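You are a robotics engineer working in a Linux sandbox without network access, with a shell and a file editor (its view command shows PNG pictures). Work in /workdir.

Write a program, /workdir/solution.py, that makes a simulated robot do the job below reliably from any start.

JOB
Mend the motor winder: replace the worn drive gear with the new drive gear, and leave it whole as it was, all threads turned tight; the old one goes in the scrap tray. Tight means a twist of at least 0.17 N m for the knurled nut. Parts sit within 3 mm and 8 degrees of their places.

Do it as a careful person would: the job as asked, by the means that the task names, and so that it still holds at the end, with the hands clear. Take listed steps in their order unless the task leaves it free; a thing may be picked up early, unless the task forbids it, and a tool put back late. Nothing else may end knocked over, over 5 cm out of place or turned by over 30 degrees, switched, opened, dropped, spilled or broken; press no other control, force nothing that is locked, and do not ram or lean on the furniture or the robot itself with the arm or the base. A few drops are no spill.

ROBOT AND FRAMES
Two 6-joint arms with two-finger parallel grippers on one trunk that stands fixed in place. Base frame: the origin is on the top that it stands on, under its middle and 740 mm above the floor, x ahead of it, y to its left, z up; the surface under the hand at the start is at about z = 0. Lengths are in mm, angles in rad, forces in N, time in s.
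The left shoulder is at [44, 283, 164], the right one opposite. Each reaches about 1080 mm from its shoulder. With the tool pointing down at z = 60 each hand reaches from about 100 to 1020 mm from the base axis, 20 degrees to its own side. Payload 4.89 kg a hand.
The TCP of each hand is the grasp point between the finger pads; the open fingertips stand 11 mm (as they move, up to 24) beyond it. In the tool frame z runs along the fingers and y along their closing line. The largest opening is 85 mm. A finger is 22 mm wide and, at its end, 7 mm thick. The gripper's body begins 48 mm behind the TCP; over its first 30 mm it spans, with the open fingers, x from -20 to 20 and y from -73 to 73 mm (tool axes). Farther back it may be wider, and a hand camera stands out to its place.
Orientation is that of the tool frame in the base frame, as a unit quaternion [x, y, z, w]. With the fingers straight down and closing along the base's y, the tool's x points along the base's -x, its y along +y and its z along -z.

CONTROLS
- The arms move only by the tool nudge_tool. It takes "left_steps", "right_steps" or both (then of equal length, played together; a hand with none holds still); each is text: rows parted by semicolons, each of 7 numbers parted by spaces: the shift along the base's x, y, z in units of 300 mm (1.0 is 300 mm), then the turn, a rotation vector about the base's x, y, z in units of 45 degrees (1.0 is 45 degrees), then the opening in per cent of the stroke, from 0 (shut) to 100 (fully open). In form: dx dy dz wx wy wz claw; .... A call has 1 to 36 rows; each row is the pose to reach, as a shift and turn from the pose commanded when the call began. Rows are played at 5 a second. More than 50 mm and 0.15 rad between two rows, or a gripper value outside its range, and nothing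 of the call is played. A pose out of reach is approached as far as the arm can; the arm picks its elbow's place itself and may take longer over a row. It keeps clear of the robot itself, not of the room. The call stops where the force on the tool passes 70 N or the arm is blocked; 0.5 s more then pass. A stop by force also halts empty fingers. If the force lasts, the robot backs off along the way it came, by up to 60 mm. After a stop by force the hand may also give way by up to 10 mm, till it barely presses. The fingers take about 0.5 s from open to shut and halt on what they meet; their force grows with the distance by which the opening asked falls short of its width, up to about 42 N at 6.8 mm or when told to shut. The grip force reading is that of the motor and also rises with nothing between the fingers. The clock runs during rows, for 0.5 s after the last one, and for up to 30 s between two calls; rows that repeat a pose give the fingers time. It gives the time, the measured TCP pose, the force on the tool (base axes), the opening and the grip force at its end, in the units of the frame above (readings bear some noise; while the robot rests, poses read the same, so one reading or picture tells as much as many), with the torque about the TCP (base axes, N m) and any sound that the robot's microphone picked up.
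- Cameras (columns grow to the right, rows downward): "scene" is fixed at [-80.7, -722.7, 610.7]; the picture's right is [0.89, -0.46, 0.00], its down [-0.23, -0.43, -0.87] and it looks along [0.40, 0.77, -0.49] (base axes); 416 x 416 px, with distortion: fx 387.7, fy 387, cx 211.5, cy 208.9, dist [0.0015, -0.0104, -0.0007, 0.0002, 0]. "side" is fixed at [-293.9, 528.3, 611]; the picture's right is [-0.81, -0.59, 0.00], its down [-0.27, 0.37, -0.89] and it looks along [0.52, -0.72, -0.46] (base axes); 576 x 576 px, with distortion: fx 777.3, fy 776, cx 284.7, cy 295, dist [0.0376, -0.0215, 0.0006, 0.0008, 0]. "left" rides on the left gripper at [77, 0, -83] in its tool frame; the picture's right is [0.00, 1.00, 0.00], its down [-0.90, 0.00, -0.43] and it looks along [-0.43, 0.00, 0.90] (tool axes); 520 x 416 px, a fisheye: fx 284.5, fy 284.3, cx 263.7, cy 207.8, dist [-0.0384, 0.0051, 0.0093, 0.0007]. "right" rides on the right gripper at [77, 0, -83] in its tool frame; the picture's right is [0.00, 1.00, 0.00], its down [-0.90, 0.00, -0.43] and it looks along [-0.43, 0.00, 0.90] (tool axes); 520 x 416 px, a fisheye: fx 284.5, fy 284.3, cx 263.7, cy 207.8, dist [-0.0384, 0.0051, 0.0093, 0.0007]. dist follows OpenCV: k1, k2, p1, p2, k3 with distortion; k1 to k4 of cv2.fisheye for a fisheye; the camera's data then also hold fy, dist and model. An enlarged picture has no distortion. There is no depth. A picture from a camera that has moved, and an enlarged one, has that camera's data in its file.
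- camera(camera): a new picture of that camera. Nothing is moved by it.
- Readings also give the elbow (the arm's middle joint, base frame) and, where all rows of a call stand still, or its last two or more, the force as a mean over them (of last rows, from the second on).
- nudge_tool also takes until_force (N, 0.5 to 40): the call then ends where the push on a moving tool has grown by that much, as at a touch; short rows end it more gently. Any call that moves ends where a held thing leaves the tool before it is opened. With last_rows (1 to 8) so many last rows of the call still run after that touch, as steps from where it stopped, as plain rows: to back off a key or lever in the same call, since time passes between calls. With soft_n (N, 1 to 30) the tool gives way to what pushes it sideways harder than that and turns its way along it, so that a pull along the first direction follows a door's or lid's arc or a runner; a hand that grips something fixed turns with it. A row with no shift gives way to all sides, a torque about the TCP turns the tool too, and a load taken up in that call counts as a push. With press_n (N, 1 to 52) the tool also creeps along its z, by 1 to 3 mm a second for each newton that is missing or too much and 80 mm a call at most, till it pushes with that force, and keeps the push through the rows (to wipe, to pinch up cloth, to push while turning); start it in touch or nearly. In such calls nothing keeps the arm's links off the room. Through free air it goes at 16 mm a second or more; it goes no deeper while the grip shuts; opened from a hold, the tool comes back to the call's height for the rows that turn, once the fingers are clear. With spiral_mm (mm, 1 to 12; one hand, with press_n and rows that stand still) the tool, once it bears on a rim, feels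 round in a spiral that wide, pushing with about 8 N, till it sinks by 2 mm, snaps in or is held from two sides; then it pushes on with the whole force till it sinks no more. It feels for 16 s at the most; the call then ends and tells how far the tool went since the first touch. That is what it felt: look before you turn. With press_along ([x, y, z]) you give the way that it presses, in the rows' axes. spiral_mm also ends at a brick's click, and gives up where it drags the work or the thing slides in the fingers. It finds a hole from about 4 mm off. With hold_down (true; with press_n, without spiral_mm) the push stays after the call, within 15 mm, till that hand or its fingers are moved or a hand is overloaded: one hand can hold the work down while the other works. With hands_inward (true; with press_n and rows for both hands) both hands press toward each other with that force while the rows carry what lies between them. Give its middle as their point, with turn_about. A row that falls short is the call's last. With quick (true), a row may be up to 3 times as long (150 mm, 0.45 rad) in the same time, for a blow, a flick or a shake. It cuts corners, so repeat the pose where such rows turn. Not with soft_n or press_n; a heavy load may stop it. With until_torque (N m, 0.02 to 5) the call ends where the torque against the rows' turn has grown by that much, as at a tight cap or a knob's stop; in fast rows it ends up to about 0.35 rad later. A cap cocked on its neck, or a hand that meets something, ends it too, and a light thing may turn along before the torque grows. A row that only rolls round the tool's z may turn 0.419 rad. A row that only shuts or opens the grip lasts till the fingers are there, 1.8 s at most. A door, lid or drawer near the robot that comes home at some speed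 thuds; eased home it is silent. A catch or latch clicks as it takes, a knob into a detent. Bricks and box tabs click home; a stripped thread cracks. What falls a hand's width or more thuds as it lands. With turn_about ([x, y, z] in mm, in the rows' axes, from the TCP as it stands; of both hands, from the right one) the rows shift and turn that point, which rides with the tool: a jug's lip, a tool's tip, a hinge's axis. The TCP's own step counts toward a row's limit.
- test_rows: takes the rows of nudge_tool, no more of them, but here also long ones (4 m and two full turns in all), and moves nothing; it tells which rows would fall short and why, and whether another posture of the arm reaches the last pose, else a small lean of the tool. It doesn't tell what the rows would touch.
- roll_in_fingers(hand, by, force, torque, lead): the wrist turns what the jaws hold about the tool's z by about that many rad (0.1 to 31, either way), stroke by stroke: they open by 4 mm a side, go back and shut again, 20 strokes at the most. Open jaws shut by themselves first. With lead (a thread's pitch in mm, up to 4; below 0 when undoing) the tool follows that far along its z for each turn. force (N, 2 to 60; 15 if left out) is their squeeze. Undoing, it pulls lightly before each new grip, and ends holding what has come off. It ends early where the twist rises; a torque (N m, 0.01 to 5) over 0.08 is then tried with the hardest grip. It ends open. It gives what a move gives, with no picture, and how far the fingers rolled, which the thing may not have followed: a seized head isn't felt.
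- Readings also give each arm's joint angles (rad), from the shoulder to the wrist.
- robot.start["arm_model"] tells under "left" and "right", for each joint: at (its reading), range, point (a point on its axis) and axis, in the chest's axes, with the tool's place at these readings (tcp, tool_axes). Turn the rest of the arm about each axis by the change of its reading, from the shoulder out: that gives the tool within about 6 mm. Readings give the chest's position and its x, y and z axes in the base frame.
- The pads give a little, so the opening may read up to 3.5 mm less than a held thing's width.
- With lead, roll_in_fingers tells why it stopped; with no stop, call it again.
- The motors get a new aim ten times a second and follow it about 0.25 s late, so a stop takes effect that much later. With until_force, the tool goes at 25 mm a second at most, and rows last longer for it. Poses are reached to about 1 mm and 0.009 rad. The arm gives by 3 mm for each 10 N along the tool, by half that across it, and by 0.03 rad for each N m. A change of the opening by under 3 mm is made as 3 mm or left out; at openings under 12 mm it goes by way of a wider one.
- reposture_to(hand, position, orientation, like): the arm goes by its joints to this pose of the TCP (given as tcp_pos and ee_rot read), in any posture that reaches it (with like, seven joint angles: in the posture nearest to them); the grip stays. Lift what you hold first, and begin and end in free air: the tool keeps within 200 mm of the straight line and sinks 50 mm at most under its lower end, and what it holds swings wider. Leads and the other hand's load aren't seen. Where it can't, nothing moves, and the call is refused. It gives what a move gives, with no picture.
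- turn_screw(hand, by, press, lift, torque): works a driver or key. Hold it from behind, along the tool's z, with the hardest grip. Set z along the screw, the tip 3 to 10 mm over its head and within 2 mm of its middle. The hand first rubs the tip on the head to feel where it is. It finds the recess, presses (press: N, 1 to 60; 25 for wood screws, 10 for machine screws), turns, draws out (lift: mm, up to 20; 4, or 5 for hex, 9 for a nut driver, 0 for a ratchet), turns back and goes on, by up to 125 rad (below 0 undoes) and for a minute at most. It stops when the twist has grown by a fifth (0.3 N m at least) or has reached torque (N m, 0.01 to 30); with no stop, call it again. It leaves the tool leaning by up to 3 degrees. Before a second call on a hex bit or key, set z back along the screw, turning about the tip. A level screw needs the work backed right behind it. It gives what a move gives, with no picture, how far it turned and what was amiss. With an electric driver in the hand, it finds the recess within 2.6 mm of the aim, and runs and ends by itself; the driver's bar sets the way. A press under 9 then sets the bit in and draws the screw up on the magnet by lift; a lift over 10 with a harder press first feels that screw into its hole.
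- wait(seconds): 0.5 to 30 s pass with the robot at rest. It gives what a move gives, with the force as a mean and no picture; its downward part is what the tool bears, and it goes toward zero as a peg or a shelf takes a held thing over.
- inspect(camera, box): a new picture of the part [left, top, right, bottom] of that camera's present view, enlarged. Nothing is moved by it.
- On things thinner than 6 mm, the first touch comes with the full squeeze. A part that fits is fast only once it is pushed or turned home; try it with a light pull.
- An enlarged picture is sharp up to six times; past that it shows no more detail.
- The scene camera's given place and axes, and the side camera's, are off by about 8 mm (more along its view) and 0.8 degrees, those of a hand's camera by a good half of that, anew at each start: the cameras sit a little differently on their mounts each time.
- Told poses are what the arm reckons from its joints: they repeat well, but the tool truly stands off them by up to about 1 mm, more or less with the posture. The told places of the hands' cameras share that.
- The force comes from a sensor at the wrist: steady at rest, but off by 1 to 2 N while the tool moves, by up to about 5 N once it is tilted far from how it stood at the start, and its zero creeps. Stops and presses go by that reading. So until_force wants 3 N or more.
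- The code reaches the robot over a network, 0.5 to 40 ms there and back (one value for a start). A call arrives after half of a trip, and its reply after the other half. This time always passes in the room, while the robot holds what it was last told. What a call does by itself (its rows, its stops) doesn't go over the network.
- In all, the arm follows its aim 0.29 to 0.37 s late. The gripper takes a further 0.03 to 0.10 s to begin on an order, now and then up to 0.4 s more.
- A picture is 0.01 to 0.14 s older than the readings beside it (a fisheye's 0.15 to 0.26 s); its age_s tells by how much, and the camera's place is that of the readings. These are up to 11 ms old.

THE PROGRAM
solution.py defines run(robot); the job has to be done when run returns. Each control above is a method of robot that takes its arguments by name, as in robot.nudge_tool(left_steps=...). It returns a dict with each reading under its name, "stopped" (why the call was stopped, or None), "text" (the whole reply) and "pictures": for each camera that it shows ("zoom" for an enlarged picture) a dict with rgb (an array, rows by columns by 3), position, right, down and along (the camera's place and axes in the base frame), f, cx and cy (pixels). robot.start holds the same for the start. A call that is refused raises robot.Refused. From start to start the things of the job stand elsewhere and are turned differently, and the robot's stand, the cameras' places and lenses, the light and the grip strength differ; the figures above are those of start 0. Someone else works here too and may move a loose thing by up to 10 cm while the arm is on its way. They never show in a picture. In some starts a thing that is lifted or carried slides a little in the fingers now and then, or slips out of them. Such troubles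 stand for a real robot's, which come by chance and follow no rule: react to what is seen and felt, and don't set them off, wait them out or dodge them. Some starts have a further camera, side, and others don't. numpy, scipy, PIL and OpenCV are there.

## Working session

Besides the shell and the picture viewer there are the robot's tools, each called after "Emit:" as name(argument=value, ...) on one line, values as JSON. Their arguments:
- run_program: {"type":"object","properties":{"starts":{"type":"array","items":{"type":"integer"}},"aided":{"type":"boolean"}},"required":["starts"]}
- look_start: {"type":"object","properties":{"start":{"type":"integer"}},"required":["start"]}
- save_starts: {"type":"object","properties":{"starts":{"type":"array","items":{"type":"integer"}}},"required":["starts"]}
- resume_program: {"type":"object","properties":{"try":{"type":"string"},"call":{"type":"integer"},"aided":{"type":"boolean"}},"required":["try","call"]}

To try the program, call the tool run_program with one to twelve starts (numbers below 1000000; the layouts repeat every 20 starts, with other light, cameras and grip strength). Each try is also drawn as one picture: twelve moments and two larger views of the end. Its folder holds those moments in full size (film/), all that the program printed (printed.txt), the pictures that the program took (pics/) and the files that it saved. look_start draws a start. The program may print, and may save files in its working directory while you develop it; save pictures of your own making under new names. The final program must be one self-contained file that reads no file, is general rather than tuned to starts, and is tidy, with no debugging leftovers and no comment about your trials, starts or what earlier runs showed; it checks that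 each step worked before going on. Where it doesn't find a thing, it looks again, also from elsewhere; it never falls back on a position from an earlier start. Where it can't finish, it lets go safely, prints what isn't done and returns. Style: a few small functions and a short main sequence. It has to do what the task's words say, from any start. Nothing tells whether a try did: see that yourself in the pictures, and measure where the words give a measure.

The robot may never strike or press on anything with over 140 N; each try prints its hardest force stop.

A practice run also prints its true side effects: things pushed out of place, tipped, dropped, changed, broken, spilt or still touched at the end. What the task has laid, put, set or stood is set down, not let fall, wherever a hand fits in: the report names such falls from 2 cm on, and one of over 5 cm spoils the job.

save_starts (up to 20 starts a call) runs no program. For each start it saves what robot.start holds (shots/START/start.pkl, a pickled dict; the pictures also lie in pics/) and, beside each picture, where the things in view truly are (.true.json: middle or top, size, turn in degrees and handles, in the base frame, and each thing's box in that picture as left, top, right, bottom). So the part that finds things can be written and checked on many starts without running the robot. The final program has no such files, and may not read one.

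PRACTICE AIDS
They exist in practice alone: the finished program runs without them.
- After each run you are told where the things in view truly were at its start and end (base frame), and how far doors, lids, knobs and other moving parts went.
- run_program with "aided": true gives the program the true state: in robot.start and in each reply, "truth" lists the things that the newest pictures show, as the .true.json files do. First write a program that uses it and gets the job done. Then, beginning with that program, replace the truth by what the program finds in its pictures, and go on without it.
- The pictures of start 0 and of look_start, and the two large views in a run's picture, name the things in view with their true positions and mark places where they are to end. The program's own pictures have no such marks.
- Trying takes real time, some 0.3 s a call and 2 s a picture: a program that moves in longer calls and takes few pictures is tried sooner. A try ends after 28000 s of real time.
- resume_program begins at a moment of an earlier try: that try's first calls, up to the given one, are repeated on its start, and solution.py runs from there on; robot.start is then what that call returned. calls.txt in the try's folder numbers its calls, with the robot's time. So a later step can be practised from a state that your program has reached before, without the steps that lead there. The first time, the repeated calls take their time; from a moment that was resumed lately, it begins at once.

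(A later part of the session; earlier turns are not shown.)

```bash
cd /workdir && cat /tmp/o.txt | cut -c1-200 | head -120; cat /tmp/bash_jobs.1000/e2282d86e2a4/stdout | tail -20
```

```text
ok  nut 40 220 rank [0] [0] tilt 180 got 180 [ 1.  0. -0.] 885 0.60 wrong 419 0.42 t8+8
ok  nut 40 144 rank [0] [0] tilt 180 got 180 [ 1.  1. -0.] 1305 0.60 wrong 391 0.34 t8+11
ok  nut 41 271 rank [0] [0] tilt 180 got 180 [-1. -0.  1.] 1240 0.64 wrong 373 0.32 t8+12
ok  nut 42 138 rank [0] [0] tilt 0 got 0 [-0. -0. -0.] 1106 0.61 wrong 784 0.46 t8+11
ok  nut 42 256 rank [0] [0] tilt 0 got 0 [-1. -0. -0.] 1073 0.62 wrong 814 0.49 t8+11
ok  nut 42 183 rank [5] [4] tilt 90 got 90 [-1.  1.  0.] 858 0.60 wrong 593 0.46 t8+13
ok  nut 43 138 rank [5] [5] tilt 90 got 90 [0. 1. 0.] 1313 0.71 wrong 874 0.59 t8+10
ok  nut 43 220 rank [0] [0] tilt 180 got 179 [-1.  0.  1.] 891 0.54 wrong 414 0.38 t8+11
ok  nut 45 235 rank [1] [1] tilt 180 got 180 [ 0.  1. -0.] 1104 0.48 wrong 311 0.29 t8+11
ok  nut 45 156 rank [0] [0] tilt 180 got 180 [ 0.  1. -0.] 1166 0.58 wrong 354 0.33 t9+12
ok  nut 46 147 rank [0] [0] tilt 0 got 0 [-0.  1. -0.] 1053 0.68 wrong 816 0.50 t7+11
ok  nut 46 226 rank [0] [0] tilt 90 got 90 [0. 0. 0.] 842 0.57 wrong 268 0.19 t8+11
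ok  nut 48 205 rank [1] [1] tilt 0 got 0 [-0.  0.  0.] 1181 0.74 wrong 919 0.53 t8+11
nut 48 129 ([], [])
BAD nut 48 250 rank [14] [8] tilt 90 got 95 [28. -6.  5.] 250 0.11 wrong 250 0.26 t8+11
ok  nut 50 144 rank [8] [5] tilt 90 got 90 [ 0. -0.  1.] 977 0.57 wrong 716 0.51 t7+12
ok  nut 50 229 rank [0] [0] tilt 0 got 0 [-0. -0.  1.] 1092 0.78 wrong 833 0.53 t8+13
ok  nut 53 144 rank [0] [0] tilt 180 got 180 [-0.  1.  0.] 1071 0.57 wrong 338 0.24 t8+12
ok  nut 53 223 rank [0] [0] tilt 0 got 0 [-0.  1. -0.] 1057 0.59 wrong 764 0.46 t8+13
ok  nut 53 265 rank [0] [0] tilt 180 got 180 [-1.  0. -0.] 1589 0.73 wrong 230 0.24 t8+14
ok  nut 55 159 rank [16] [6] tilt 0 got 0 [1. 0. 0.] 1146 0.75 wrong 895 0.53 t8+10
ok  nut 55 238 rank [0] [0] tilt 180 got 180 [0. 0. 0.] 1051 0.56 wrong 255 0.26 t8+11
ok  nut 57 144 rank [11] [6] tilt 0 got 0 [-1.  0. -0.] 1184 0.75 wrong 930 0.53 t8+12
ok  nut 57 217 rank [4] [1] tilt 22 got 22 [-1.  1. -0.] 1122 0.67 wrong 815 0.48 t8+11
ok  nut 59 144 rank [18] [7] tilt 0 got 1 [ 0. -0. -0.] 865 0.56 wrong 680 0.42 t7+11
ok  nut 59 223 rank [0] [0] tilt 0 got 0 [ 0. -0. -0.] 904 0.51 wrong 591 0.38 t8+13
ok  nut 59 265 rank [0] [0] tilt 180 got 180 [ 0.  0. -1.] 819 0.43 wrong 159 0.20 t10+14
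ok  gear 40 306 rank [4] [2] tilt 114 got 113 [1. 0. 0.] 1364 0.56 wrong 265 0.25 t7+10
ok  gear 41 351 rank [5] [4] tilt 137 got 137 [-0.  0.  0.] 1881 0.60 wrong -6 0.16 t7+10
ok  gear 42 362 rank [18] [10] tilt 97 got 97 [-1. -1.  0.] 1287 0.53 wrong 140 0.17 t6+12
ok  gear 43 306 rank [14] [8] tilt 114 got 114 [-0.  1.  1.] 1773 0.73 wrong 354 0.22 t7+12
BAD gear 45 315 rank [1] [1] tilt 120 got 118 [-0.  1.  1.] 944 0.35 wrong 21 0.18 t7+12
ok  gear 46 300 rank [2] [1] tilt 121 got 121 [-0.  1.  0.] 2104 0.68 wrong 13 0.16 t6+10
ok  gear 48 324 rank [1] [1] tilt 0 got 0 [-0.  0. -1.] 2500 0.55 wrong 131 0.21 t5+9
ok  gear 48 366 rank [5] [1] tilt 122 got 122 [0. 0. 1.] 1860 0.62 wrong 197 0.22 t5+12
ok  gear 50 360 rank [8] [5] tilt 113 got 113 [0. 0. 1.] 1571 0.71 wrong 57 0.23 t6+11
ok  gear 53 345 rank [4] [1] tilt 118 got 118 [0. 0. 0.] 1999 0.68 wrong 64 0.18 t6+10
BAD gear 55 312 rank [1] [1] tilt 26 got 6 [-5. -2. -2.] 530 0.28 wrong 272 0.22 t5+11
ok  gear 57 297 rank [8] [5] tilt 113 got 113 [-1. -0.  1.] 1688 0.72 wrong 82 0.37 t5+11
ok  cover 40 263 rank [0] [0] tilt 110 got 110 [ 0.  1. -1.] 3229 0.74 wrong 1394 0.52 t42+34
BAD cover 41 308 rank [30] [11] tilt 110 got 110 [-1.  0. -1.] 1848 0.41 wrong 1673 0.16 t39+36
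ok  cover 42 312 rank [0] [0] tilt 0 got 0 [ 0.  0. -1.] 3642 0.77 wrong 1789 0.27 t43+32
ok  cover 43 263 rank [2] [] tilt 15 got 14 [-0.  1.  1.] 1623 0.66 wrong 741 0.54 t42+30
ok  cover 45 272 rank [2] [1] tilt 13 got 12 [-0.  0. -0.] 2923 0.75 wrong 2281 0.75 t35+28
ok  cover 46 263 rank [0] [0] tilt 6 got 6 [0. 0. 0.] 3201 0.79 wrong 798 0.33 t35+31
ok  cover 48 287 rank [0] [0] tilt 110 got 110 [-1. -0. -1.] 3106 0.63 wrong 2338 0.17 t42+27
ok  cover 50 275 rank [0] [0] tilt 0 got 0 [-0.  0. -1.] 3565 0.78 wrong 1713 0.31 t36+30
ok  cover 50 317 rank [0] [0] tilt 110 got 110 [-1. -0. -1.] 2414 0.61 wrong 1875 0.34 t35+32
ok  cover 53 302 rank [6] [3] tilt 110 got 110 [-1.  1. -1.] 3361 0.75 wrong 2574 0.66 t39+29
ok  cover 55 275 rank [0] [0] tilt 5 got 5 [1. 1. 0.] 2959 0.76 wrong 1267 0.47 t35+28
BAD cover 57 254 rank [0] [0] tilt 110 got 110 [-1. -1. -1.] 2981 0.50 wrong 1860 0.25 t36+27
BAD crank 40 65 rank [8] [7] tilt 126 got 92 [-0.  1. -2.] 573 0.40 wrong 558 0.43 t19+21
ok  cover 59 308 rank [0] [0] tilt 10 got 9 [ 0.  0. -1.] 2420 0.71 wrong 1044 0.38 t33+27
ok  crank 41 65 rank [] [] tilt 180 got 179 [-0.  0.  1.] 1680 0.71 wrong 1107 0.38 t26+21
ok  crank 42 59 rank [0] [0] tilt 90 got 90 [-1. -0.  1.] 2140 0.68 wrong 646 0.17 t23+23
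ok  crank 43 59 rank [0] [0] tilt 161 got 161 [0. 1. 1.] 2017 0.64 wrong 1584 0.38 t20+25
ok  crank 45 59 rank [0] [0] tilt 0 got 0 [-1.  0.  0.] 2242 0.76 wrong 459 0.29 t19+21
ok  crank 46 65 rank [0] [0] tilt 18 got 18 [ 0. -0.  1.] 2371 0.80 wrong 679 0.24 t19+22
ok  crank 48 59 rank [0] [0] tilt 90 got 90 [0. 0. 1.] 1918 0.65 wrong 834 0.30 t18+23
ok  crank 50 65 rank [] [] tilt 90 got 90 [-1.  1.  1.] 2256 0.83 wrong 357 0.26 t19+23
ok  crank 53 59 rank [] [] tilt 90 got 90 [-0.  0.  1.] 1871 0.61 wrong 547 0.22 t19+23
ok  crank 55 59 rank [0] [0] tilt 0 got 0 [1. 0. 0.] 2495 0.78 wrong 597 0.28 t20+20
ok  crank 57 59 rank [0] [0] tilt 90 got 90 [-0.  0.  1.] 2315 0.60 wrong 946 0.25 t20+21
ok  crank 59 59 rank [] [] tilt 90 got 90 [ 0. -0. -1.] 1829 0.69 wrong 996 0.27 t19+24
ok  cover 46 263 rank [0] [0] tilt 6 got 6 [0. 0. 0.] 3201 0.79 wrong 798 0.33 t35+31
ok  cover 48 287 rank [0] [0] tilt 110 got 110 [-1. -0. -1.] 3106 0.63 wrong 2338 0.17 t42+27
ok  cover 50 275 rank [0] [0] tilt 0 got 0 [-0.  0. -1.] 3565 0.78 wrong 1713 0.31 t36+30
ok  cover 50 317 rank [0] [0] tilt 110 got 110 [-1. -0. -1.] 2414 0.61 wrong 1875 0.34 t35+32
ok  cover 53 302 rank [6] [3] tilt 110 got 110 [-1.  1. -1.] 3361 0.75 wrong 2574 0.66 t39+29
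ok  cover 55 275 rank [0] [0] tilt 5 got 5 [1. 1. 0.] 2959 0.76 wrong 1267 0.47 t35+28
BAD cover 57 254 rank [0] [0] tilt 110 got 110 [-1. -1. -1.] 2981 0.50 wrong 1860 0.25 t36+27
BAD crank 40 65 rank [8] [7] tilt 126 got 92 [-0.  1. -2.] 573 0.40 wrong 558 0.43 t19+21
ok  cover 59 308 rank [0] [0] tilt 10 got 9 [ 0.  0. -1.] 2420 0.71 wrong 1044 0.38 t33+27
ok  crank 41 65 rank [] [] tilt 180 got 179 [-0.  0.  1.] 1680 0.71 wrong 1107 0.38 t26+21
ok  crank 42 59 rank [0] [0] tilt 90 got 90 [-1. -0.  1.] 2140 0.68 wrong 646 0.17 t23+23
ok  crank 43 59 rank [0] [0] tilt 161 got 161 [0. 1. 1.] 2017 0.64 wrong 1584 0.38 t20+25
ok  crank 45 59 rank [0] [0] tilt 0 got 0 [-1.  0.  0.] 2242 0.76 wrong 459 0.29 t19+21
ok  crank 46 65 rank [0] [0] tilt 18 got 18 [ 0. -0.  1.] 2371 0.80 wrong 679 0.24 t19+22
ok  crank 48 59 rank [0] [0] tilt 90 got 90 [0. 0. 1.] 1918 0.65 wrong 834 0.30 t18+23
ok  crank 50 65 rank [] [] tilt 90 got 90 [-1.  1.  1.] 2256 0.83 wrong 357 0.26 t19+23
ok  crank 53 59 rank [] [] tilt 90 got 90 [-0.  0.  1.] 1871 0.61 wrong 547 0.22 t19+23
ok  crank 55 59 rank [0] [0] tilt 0 got 0 [1. 0. 0.] 2495 0.78 wrong 597 0.28 t20+20
ok  crank 57 59 rank [0] [0] tilt 90 got 90 [-0.  0.  1.] 2315 0.60 wrong 946 0.25 t20+21
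ok  crank 59 59 rank [] [] tilt 90 got 90 [ 0. -0. -1.] 1829 0.69 wrong 996 0.27 t19+24
```

```bash
cd /workdir && cat a_vision.py
```

```text
"""Swap the motor winder's worn drive gear for the new one, with the right hand and its camera.

Lengths are in mm, angles in degrees unless named otherwise, and poses are 4 x 4 matrices.
A part's frame stands at its foot, on its axis; the winder's stands on the table under its middle;
the hand's stands at the TCP with z up the wrist and the camera on its -x side.
"""
import itertools
from dataclasses import dataclass

import cv2
import numpy as np
from numpy.linalg import inv, norm
from scipy import ndimage
from scipy.linalg import eigvalsh
from scipy.optimize import least_squares
from scipy.spatial.transform import Rotation


# ---------------------------------------------------------------- poses

def motion(v):
    """The pose with the shift v[:3] and the rotation vector v[3:] (rad)."""
    T = np.eye(4)
    T[:3, :3] = cv2.Rodrigues(np.array(v[3:], float))[0]
    T[:3, 3] = v[:3]
    return T


def pose(x=0.0, y=0.0, z=0.0, yaw=0.0):
    return motion([x, y, z, 0, 0, np.radians(yaw)])


def leaning(angle):
    return motion([0, 0, 0, 0, np.radians(angle), 0])


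def rotvec(T):
    return Rotation.from_matrix(T[:3, :3]).as_rotvec()


def heading(T):
    """The yaw of T's y axis, counted within the wrist's range."""
    return (np.degrees(np.arctan2(-T[0, 1], T[1, 1])) + 135) % 360 - 135


def tilt(T):
    return np.degrees(np.arccos(min(T[2, 2], 1)))


def raised(T, z):
    """The pose T brought to the height z."""
    return pose(z=z - T[2, 3]) @ T


def apply(T, points):
    return np.asarray(points) @ T[:3, :3].T + T[:3, 3]


def grid(step, x, y, z=0):
    """Shifts of up to x, y and z either way."""
    axes = [np.arange(-(half // step), half // step + 1) * step for half in (x, y, z)]
    return np.stack(np.meshgrid(*axes), -1).reshape(-1, 3)


# ---------------------------------------------------------------- shapes

@dataclass
class Shape:
    """Marks along a thing's edges, and convex solids (rows of planes) that hide them.

    A mark is a point, the edge's tangent there and, on a round side only, the way that side faces.
    """
    marks: np.ndarray
    solids: list

    @property
    def points(self):
        return self.marks[:, 0]

    def __add__(self, other):
        return Shape(np.r_[self.marks, other.marks], self.solids + other.solids)

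    def __getitem__(self, chosen):
        return Shape(self.marks[chosen], self.solids)

    @property
    def middle(self):
        return (self.points.min(0) + self.points.max(0)) / 2

    @property
    def size(self):
        return norm(self.points[:, :2], axis=1).max()

    def at(self, T):
        back = inv(T)
        return Shape(self.marks @ T[:3, :3].T + [T[:3, 3], [0] * 3, [0] * 3], [s @ back for s in self.solids])


def box(hx, hy, x=0.0, y=0.0):
    return np.array([[hx, hy], [-hx, hy], [-hx, -hy], [hx, -hy]]) + [x, y]


def ring(r, x=0.0, y=0.0, corners=24):
    angles = np.arange(corners) * 2 * np.pi / corners
    return np.c_[x + r * np.cos(angles), y + r * np.sin(angles)]


def edge(outline, z, step=2.0):
    """A level, closed edge."""
    marks = []
    for a, b in zip(outline, np.roll(outline, -1, 0)):
        count = max(1, int(norm(b - a) / step))
        marks += [[[*(a + (b - a) * (i + 0.5) / count), z], [*((b - a) / norm(b - a)), 0], [0] * 3]
                  for i in range(count)]
    return Shape(np.array(marks), [])


def solid(outline, low, high):
    """An upright convex prism whose edges are not looked for."""
    sides = np.roll(outline, -1, 0) - outline
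    out = np.c_[sides[:, 1], -sides[:, 0]] / norm(sides, axis=1)[:, None]
    planes = np.r_[np.c_[out, 0 * out[:, 0], -(out * outline).sum(1)], [[0, 0, 1, -high], [0, 0, -1, low]]]
    return Shape(np.zeros((0, 3, 3)), [planes])


def prism(outline, low, high, step=2.0):
    return solid(outline, low, high) + edge(outline, low, step) + edge(outline, high, step)


def rod(r, low, high, x=0.0):
    """An upright cylinder with the lines along its side."""
    marks = [[[x + r * c, r * s, z], [0, 0, 1], [c, s, 0]] for c, s in ring(1) for z in np.arange(low + 1, high, 1.5)]
    return Shape(np.array(marks), solid(ring(r, x), low, high).solids)


def teeth():
    radii = np.array([22.2, 23.9, 25.36, 25.36, 23.9, 22.2])
    angles = np.arange(32)[:, None] * np.pi / 16 + np.array([-1.26, -1.0, -0.52, 0.52, 1.0, 1.26]) / radii
    return np.c_[(radii * np.cos(angles)).ravel(), (radii * np.sin(angles)).ravel()]


def finger(side, opening):
    gap = opening / 2
    return (solid(box(11.5, 4.3, 0, side * (gap + 3.7)), -24, 16)
            + solid(box(14, 12, 0, side * (gap + 13)), -4, 50)
            + solid(box(20, 32, 0, side * (gap + 32)), 18, 85))


CRANK_ARM = np.r_[ring(11.05, 23.9, corners=16)[np.arange(-4, 5)], ring(7.57, -36.1, corners=16)[4:13]]
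CRANK = (prism(CRANK_ARM, 0, 9, 1.5) + edge(box(4.6, 4.6), 9, 1) + edge(box(4.6, 4.6), 0, 1)
         + rod(10.5, 9, 19.7, 23.9) + solid(ring(9.1, 23.9), 9, 22.2) + edge(ring(9.1, 23.9), 22.2)
         + rod(8, 12.5, 28.8, -36.1) + solid(ring(6.05, -36.1), 9, 32) + edge(ring(6.05, -36.1), 32))
NUT = (prism(ring(12.5, corners=12), 4, 13, 1.2) + Shape(rod(12.3, 4, 13).marks, []) + edge(ring(3.4, corners=16), 13)
       + rod(6.5, 0, 4) + edge(ring(6.5), 0) + edge(ring(3.4, corners=16), 0))
COVER = prism(box(17, 82), 0, 4.7) + prism(box(11.6, 11.6, 0, 20), 4.7, 18.5)
for z in (0, 4.7):
    COVER += edge(ring(7.5, 0, -22), z) + edge(ring(3.6, 0, 72, 16), z) + edge(ring(3.6, 0, -72, 16), z)
HUB = (rod(7, 8, 33) + edge(ring(6.4), 33.2) + prism(box(4.3, 4.3), 33.2, 42.9, 0.8) + edge(ring(3.2, corners=16), 0))
GEAR = HUB + solid(ring(26), 0, 8) + edge(teeth(), 8) + edge(teeth(), 0)
BLANK = HUB + prism(ring(24, corners=48), 0, 8, 1)
TRAY = edge(box(54.7, 49.7), 29, 3) + edge(box(52.5, 47.5), 29, 3) + solid(box(50, 45), 0, 4)
BODY = (prism(box(36, 92), 0, 4) + prism(box(29, 84), 41, 45) + solid(box(22, 74), 0, 41)
        + solid(ring(25, 0, 10, 8), 46, 55) + solid(box(3, 25, 0, 0), 45, 65))
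for side in (-1, 1):
    TRAY += solid(box(3, 49, 51.5 * side), 0, 29) + solid(box(54, 3, 0, 46.5 * side), 0, 29)
    BODY += solid(box(6, 6, 0, 72 * side), 45, 66) + solid(box(2.5, 2.5, 0, 72 * side), 66, 82)
    BODY += edge(ring(3.2, 28, 84 * side, 12), 4.7) + edge(ring(3.2, -28, 84 * side, 12), 4.7)
GEAR_SEAT, COVER_SEAT, CRANK_SEAT = pose(0, -22, 55), pose(0, 0, 66), pose(0, -22, 88)
NUT_SEATS = pose(0, -72, 71), pose(0, 72, 71)
WINDER = (BODY + GEAR[:0].at(GEAR_SEAT) + COVER.at(COVER_SEAT) + CRANK.at(CRANK_SEAT)
          + NUT.at(NUT_SEATS[0]) + NUT.at(NUT_SEATS[1]))


# ---------------------------------------------------------------- seeing

@dataclass
class Mounting:
    """The camera's pose on the tool, and the small tilt between the tool's told and true axes."""
    camera: np.ndarray
    tilt: np.ndarray

    def tool(self, told):
        T = self.tilt @ told
        T[:3, 3] = told[:3, 3]
        return T


class View:
    """An enlarged picture of the hand camera, with the tool's pose and the fingers as they stood."""

    def __init__(self, picture, aim, told, opening, mounting):
        self.image = cv2.GaussianBlur(picture["rgb"].astype(np.float32), (0, 0), 0.8)
        self.f, self.centre = picture["f"], np.array([picture["cx"], picture["cy"]])
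        self.aim, self.told, self.mounting = aim, told, mounting
        self.in_front = (finger(1, opening) + finger(-1, opening)).at(told)
        self.grain = np.median(norm(np.gradient(self.image, axis=1), axis=2))
        self.fields = {}

    @property
    def tool(self):
        return self.mounting.tool(self.told)

    @property
    def eye(self):
        return self.tool @ self.mounting.camera

    def project(self, points):
        p = apply(inv(self.eye), points)
        return self.f * p[..., :2] / p[..., 2:] + self.centre

    def sample(self, points):
        """The colours at a sheet of points; not a number outside the picture."""
        uv = self.project(points).astype(np.float32)
        return cv2.remap(self.image, uv, None, cv2.INTER_LINEAR, borderValue=(np.nan,) * 3)

    def scale(self, point):
        """Pixels to a millimetre at that point."""
        return self.f / apply(inv(self.eye), point)[..., 2]

    def contrast(self, points):
        """How fast the colour changes, per millimetre, at a sheet of points."""
        smooth = cv2.GaussianBlur(np.log(self.image + 25), (0, 0), 0.7)
        slope = cv2.dilate(norm(np.dstack(np.gradient(smooth, axis=(0, 1))), axis=2), np.ones((2, 2)))
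        uv = self.project(points).astype(np.float32)
        return cv2.remap(slope, uv, None, cv2.INTER_LINEAR, borderValue=np.nan) * self.scale(points)

    def normals(self, shape):
        d = self.project(shape.points + 0.1 * shape.marks[:, 1]) - self.project(shape.points)
        return np.c_[d[:, 1], -d[:, 0]] / norm(d, axis=1)[:, None]

    def open_to(self, points, solids):
        """Which of the points no solid hides."""
        free, rays = np.ones(len(points), bool), self.eye[:3, 3] - points
        for planes in solids:
            rate = rays @ planes[:, :3].T + 1e-9
            t = -(points @ planes[:, :3].T + planes[:, 3] + 0.25) / rate
            free &= np.where(rate < 0, t, 0).max(1, initial=0) >= np.where(rate > 0, t, 1).min(1, initial=1)
        return free

    def outlines(self, shape, solids):
        """Indices of the marks that stand out as edges from here and that no solid hides."""
        rays = self.eye[:3, 3] - shape.points
        slant = abs(np.einsum("ijk,ik->ij", shape.marks[:, 1:], rays)) / norm(rays, axis=1)[:, None]
        chosen = np.flatnonzero((slant < [0.9, 0.13]).all(1))
        return chosen[self.open_to(shape.points[chosen], solids)]

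    def field(self, blur):
        """Edge direction at each pixel as a double angle, about 1 long near a clear edge."""
        blur = round(max(blur, 1.0) * 2) / 2
        if blur not in self.fields:
            smooth = cv2.GaussianBlur(np.log(self.image + 25), (0, 0), blur / 2)
            gy, gx = np.gradient(smooth * blur, axis=(0, 1))
            tensor = np.dstack([(gx * gx - gy * gy).sum(2), 2 * (gx * gy).sum(2), (gx * gx + gy * gy).sum(2)])
            tensor = cv2.GaussianBlur(tensor, (0, 0), blur / 2)
            self.fields[blur] = tensor[..., :2] / (tensor[..., 2:] + 0.005)
        return self.fields[blur]

    def match(self, shape, shifts, blur, most=120):
        """How well the shape's edges lie on the picture's after each of the shifts (blur in mm)."""
        seen = self.outlines(shape, shape.solids)
        shape = shape[seen[::len(seen) // most + 1]]
        n = self.normals(shape)
        eye = self.eye
        x, y, z = np.float32(shifts @ eye[:3, :3]).T[..., None] + np.float32(apply(inv(eye), shape.points)).T[:, None]
        u, v = (np.float32(self.f) * w / z + np.float32(c) for w, c in zip((x, y), self.centre))
        found = cv2.remap(self.field(blur * self.scale(shape.middle)), u, v, cv2.INTER_LINEAR)
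        wanted = np.float32(np.c_[n[:, 0] ** 2 - n[:, 1] ** 2, 2 * n.prod(1)])
        return found.reshape(len(shifts), -1) @ wanted.ravel() / len(n)

    def edges(self, shape, reach):
        """Indices of the points in sight, the edge pixels within reach of them, normals and weights."""
        seen = self.outlines(shape, shape.solids + self.in_front.solids)
        seen = seen[(abs(self.project(shape.points[seen]) - 260) < 254).all(1)]
        if not len(seen):
            return seen, np.zeros((0, 2)), np.zeros((0, 2)), np.zeros(0)
        uv, n = self.project(shape.points[seen]), self.normals(shape[seen])
        steps = np.arange(-reach - 2, reach + 3)
        across = (uv[:, None] + steps[:, None] * n[:, None]).astype(np.float32)
        profile = cv2.remap(self.image, across, None, cv2.INTER_LINEAR, borderMode=cv2.BORDER_REPLICATE)
        slope = norm(profile[:, 2:] - profile[:, :-2], axis=2) / 2
        before, peak, after = slope[:, :-2], slope[:, 1:-1], slope[:, 2:]
        merit = np.sqrt(peak) * (peak >= before) * (peak >= after) * np.exp(-(steps[2:-2] / (reach + 0.7)) ** 2)
        best = np.arange(len(seen)), merit.argmax(1)
        bend = np.minimum(before + after - 2 * peak, -1e-6)[best]
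        offset = steps[2:-2][best[1]] + np.clip((before - after)[best] / (2 * bend), -0.5, 0.5)
        weight = np.clip((peak[best] - 2 * self.grain) / (3 + 3 * self.grain), 0, 1) * (merit[best] > 0)
        return seen, uv + offset[:, None] * n, n, weight

    def misses(self, points, edges):
        seen, found, n, weight = edges
        return weight * ((self.project(points[seen]) - found) * n).sum(1)

    def hits(self, shape):
        """The marks in sight, their pixels, and from 0 to 1 whether the picture has an edge at each."""
        seen, found, n, weight = self.edges(shape, 2)
        off = ((self.project(shape.points[seen]) - found) * n).sum(1)
        return shape.marks[seen], found, np.minimum(6 * weight, 1) * np.exp(-(off / 1.2) ** 2)

    def explained(self, shape):
        """How much of the picture's edges the shape accounts for, less its edges that are missing."""
        _, pixels, hits = self.hits(shape)
        canvas = np.zeros(self.image.shape[:2], np.float32)
        canvas[tuple(pixels.round().astype(int).T[::-1])] = hits
        return cv2.dilate(canvas, np.ones((5, 5))).sum() / 5 - (1 - hits).sum()


def robust(misses, reach):
    """Residuals under which stray edges count for little."""
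    return np.sign(misses) * np.sqrt(np.log1p((misses * 4 / reach) ** 2))


def moved(T, shape, v):
    """A shape's pose T shifted by v[:3] and turned by v[3:] (rad) about the shape's middle."""
    middle = apply(T, shape.middle)
    return pose(*middle) @ motion(v) @ pose(*-middle) @ T


def refine(views, shape, start, slack, reaches=(4, 3, 2, 2)):
    """Fit a shape's pose to the pictures; slack tells how far it may move along and about the base's axes."""
    def misses(v):
        points = apply(moved(start, shape, v * slack), shape.points)
        return np.concatenate([view.misses(points, e) for view, e in zip(views, edges)])

    v = np.zeros(6)
    for reach in reaches:
        edges = [view.edges(shape.at(moved(start, shape, v * slack)), reach) for view in views]
        v = least_squares(lambda v: np.r_[robust(misses(v), reach), 1.5 * v], v, max_nfev=8).x
    return moved(start, shape, v * slack)


def best_fit(views, shape, poses, shifts, blur, most=120):
    scores = np.array([sum(view.match(shape.at(T), shifts, blur, most) for view in views) for T in poses])
    i, j = np.unravel_index(scores.argmax(), scores.shape)
    return pose(*shifts[j]) @ poses[i]


STANDING = np.array([3, 3, 0.02, 1e-4, 1e-4, 0.1])
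FREE = np.array([3, 3, 3, 0.03, 0.03, 0.1])


def agreement(views, shape):
    """The share of the shape's edges that the pictures show, among those that run in the worst direction."""
    marks, _, hits = (np.concatenate(column) for column in zip(*(view.hits(shape) for view in views)))
    run = marks[:, 1, :2]
    return eigvalsh(run.T * hits @ run, run.T @ run + 2 * np.eye(2))[0]


def coarseness(shape):
    """The step and blur of a first search for the shape."""
    return np.clip(shape.size / 7, 2, 3.5)


def search(views, shape, start, symmetry, span):
    """Rough poses of a shape, turned about the vertical and shifted within the span, the likeliest first."""
    step = coarseness(shape)
    turns = np.arange(0, np.radians(symmetry), step / shape.size)
    poses = [moved(start, shape, [0, 0, 0, 0, 0, turn]) for turn in turns]
    shifts = grid(step, *np.divide(span, [1, 1, 2])) * [1, 1, 2]
    scores = np.array([sum(view.match(shape.at(T), shifts, step, 80) for view in views) for T in poses])
    while scores.max() > 0:
        i, j = np.unravel_index(scores.argmax(), scores.shape)
        scores[np.ix_(np.cos(turns - turns[i]) > -0.5, norm(shifts - shifts[j], axis=1) < 15)] = 0
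        yield pose(*shifts[j]) @ poses[i]


def settle(views, shape, T, blur):
    """Climb from a rough pose to a better one, however the thing may be tilted."""
    radii = norm(np.cross((shape.points - shape.middle)[:, None], np.eye(3)), axis=2).max(0)
    for _ in range(6):
        turns = [moved(T, shape, [0, 0, 0, *T[:3, :3] @ v]) for v in grid(1, 1, 1, 1) * 0.8 * blur / radii]
        T, before = best_fit(views, shape, turns, 0.6 * blur * grid(1, 2, 2, 2), blur), T
        if np.allclose(T, before):
            break
    return T


def track(views, shape, guess, slack, span):
    """A thing's pose within the span and a few degrees of the guess, with its agreement."""
    turns = [guess @ pose(yaw=a) for a in np.arange(-5, 6) * 35 / shape.size]
    T = refine(views, shape, best_fit(views, shape, turns, grid(0.5, span, span), 0.5, 300), slack, (6, 4, 3, 2))
    return agreement(views, shape.at(T)), T


def squared(view, gear):
    """The gear's pose turned by whole teeth till its axes lie along the square on its top."""
    sheet = grid(0.125, 6, 6).reshape(97, 97, 3)
    gy, gx = np.gradient(np.nan_to_num(view.sample(apply(gear, sheet + [0, 0, 42.7]))), axis=(0, 1))
    slope = (gx + 1j * gy)[abs(norm(sheet, axis=2) - 4.6) < 1.2]
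    turn = np.degrees(np.angle((slope ** 4 / (abs(slope) ** 2.5 + 1e-6)).sum())) / 4
    return gear @ pose(yaw=round(turn / 11.25) * 11.25)


def calibrate(views, rough):
    """Set the views' mounting so that they agree on the winder, and return the winder's pose."""
    mounting, told = views[0].mounting, views[0].mounting.camera
    edges = []
    for view in views:
        turns = [rough @ pose(yaw=a) for a in np.arange(-4.5, 5, 1.5)]
        apparent = best_fit([view], WINDER, turns, grid(2, 26, 26), 2, 200)
        apparent = best_fit([view], WINDER, [apparent], grid(2, 16, 16, 24), 1.5, 200)
        edges.append(view.edges(WINDER.at(refine([view], WINDER, apparent, 3 * FREE, (8, 6, 4, 3, 2))), 2))

    def assume(v):
        mounting.camera = told @ motion([*8 * v[:3], *0.02 * v[3:6]])
        mounting.tilt = motion([0, 0, 0, *0.005 * v[6:8], 0])
        return rough @ pose(*20 * v[8:10], 0, 10 * v[10])

    def misses(v):
        points = apply(assume(v), WINDER.points)
        return np.concatenate([view.misses(points, e) for view, e in zip(views, edges)])

    v = least_squares(lambda v: np.r_[misses(v), v], np.zeros(11), loss="soft_l1").x
    for reach in (4, 3, 2, 2):
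        winder = WINDER.at(assume(v))
        edges = [view.edges(winder, reach) for view in views]
        v = least_squares(lambda v: np.r_[robust(misses(v), reach), v], v, max_nfev=10).x
    return assume(v)
```

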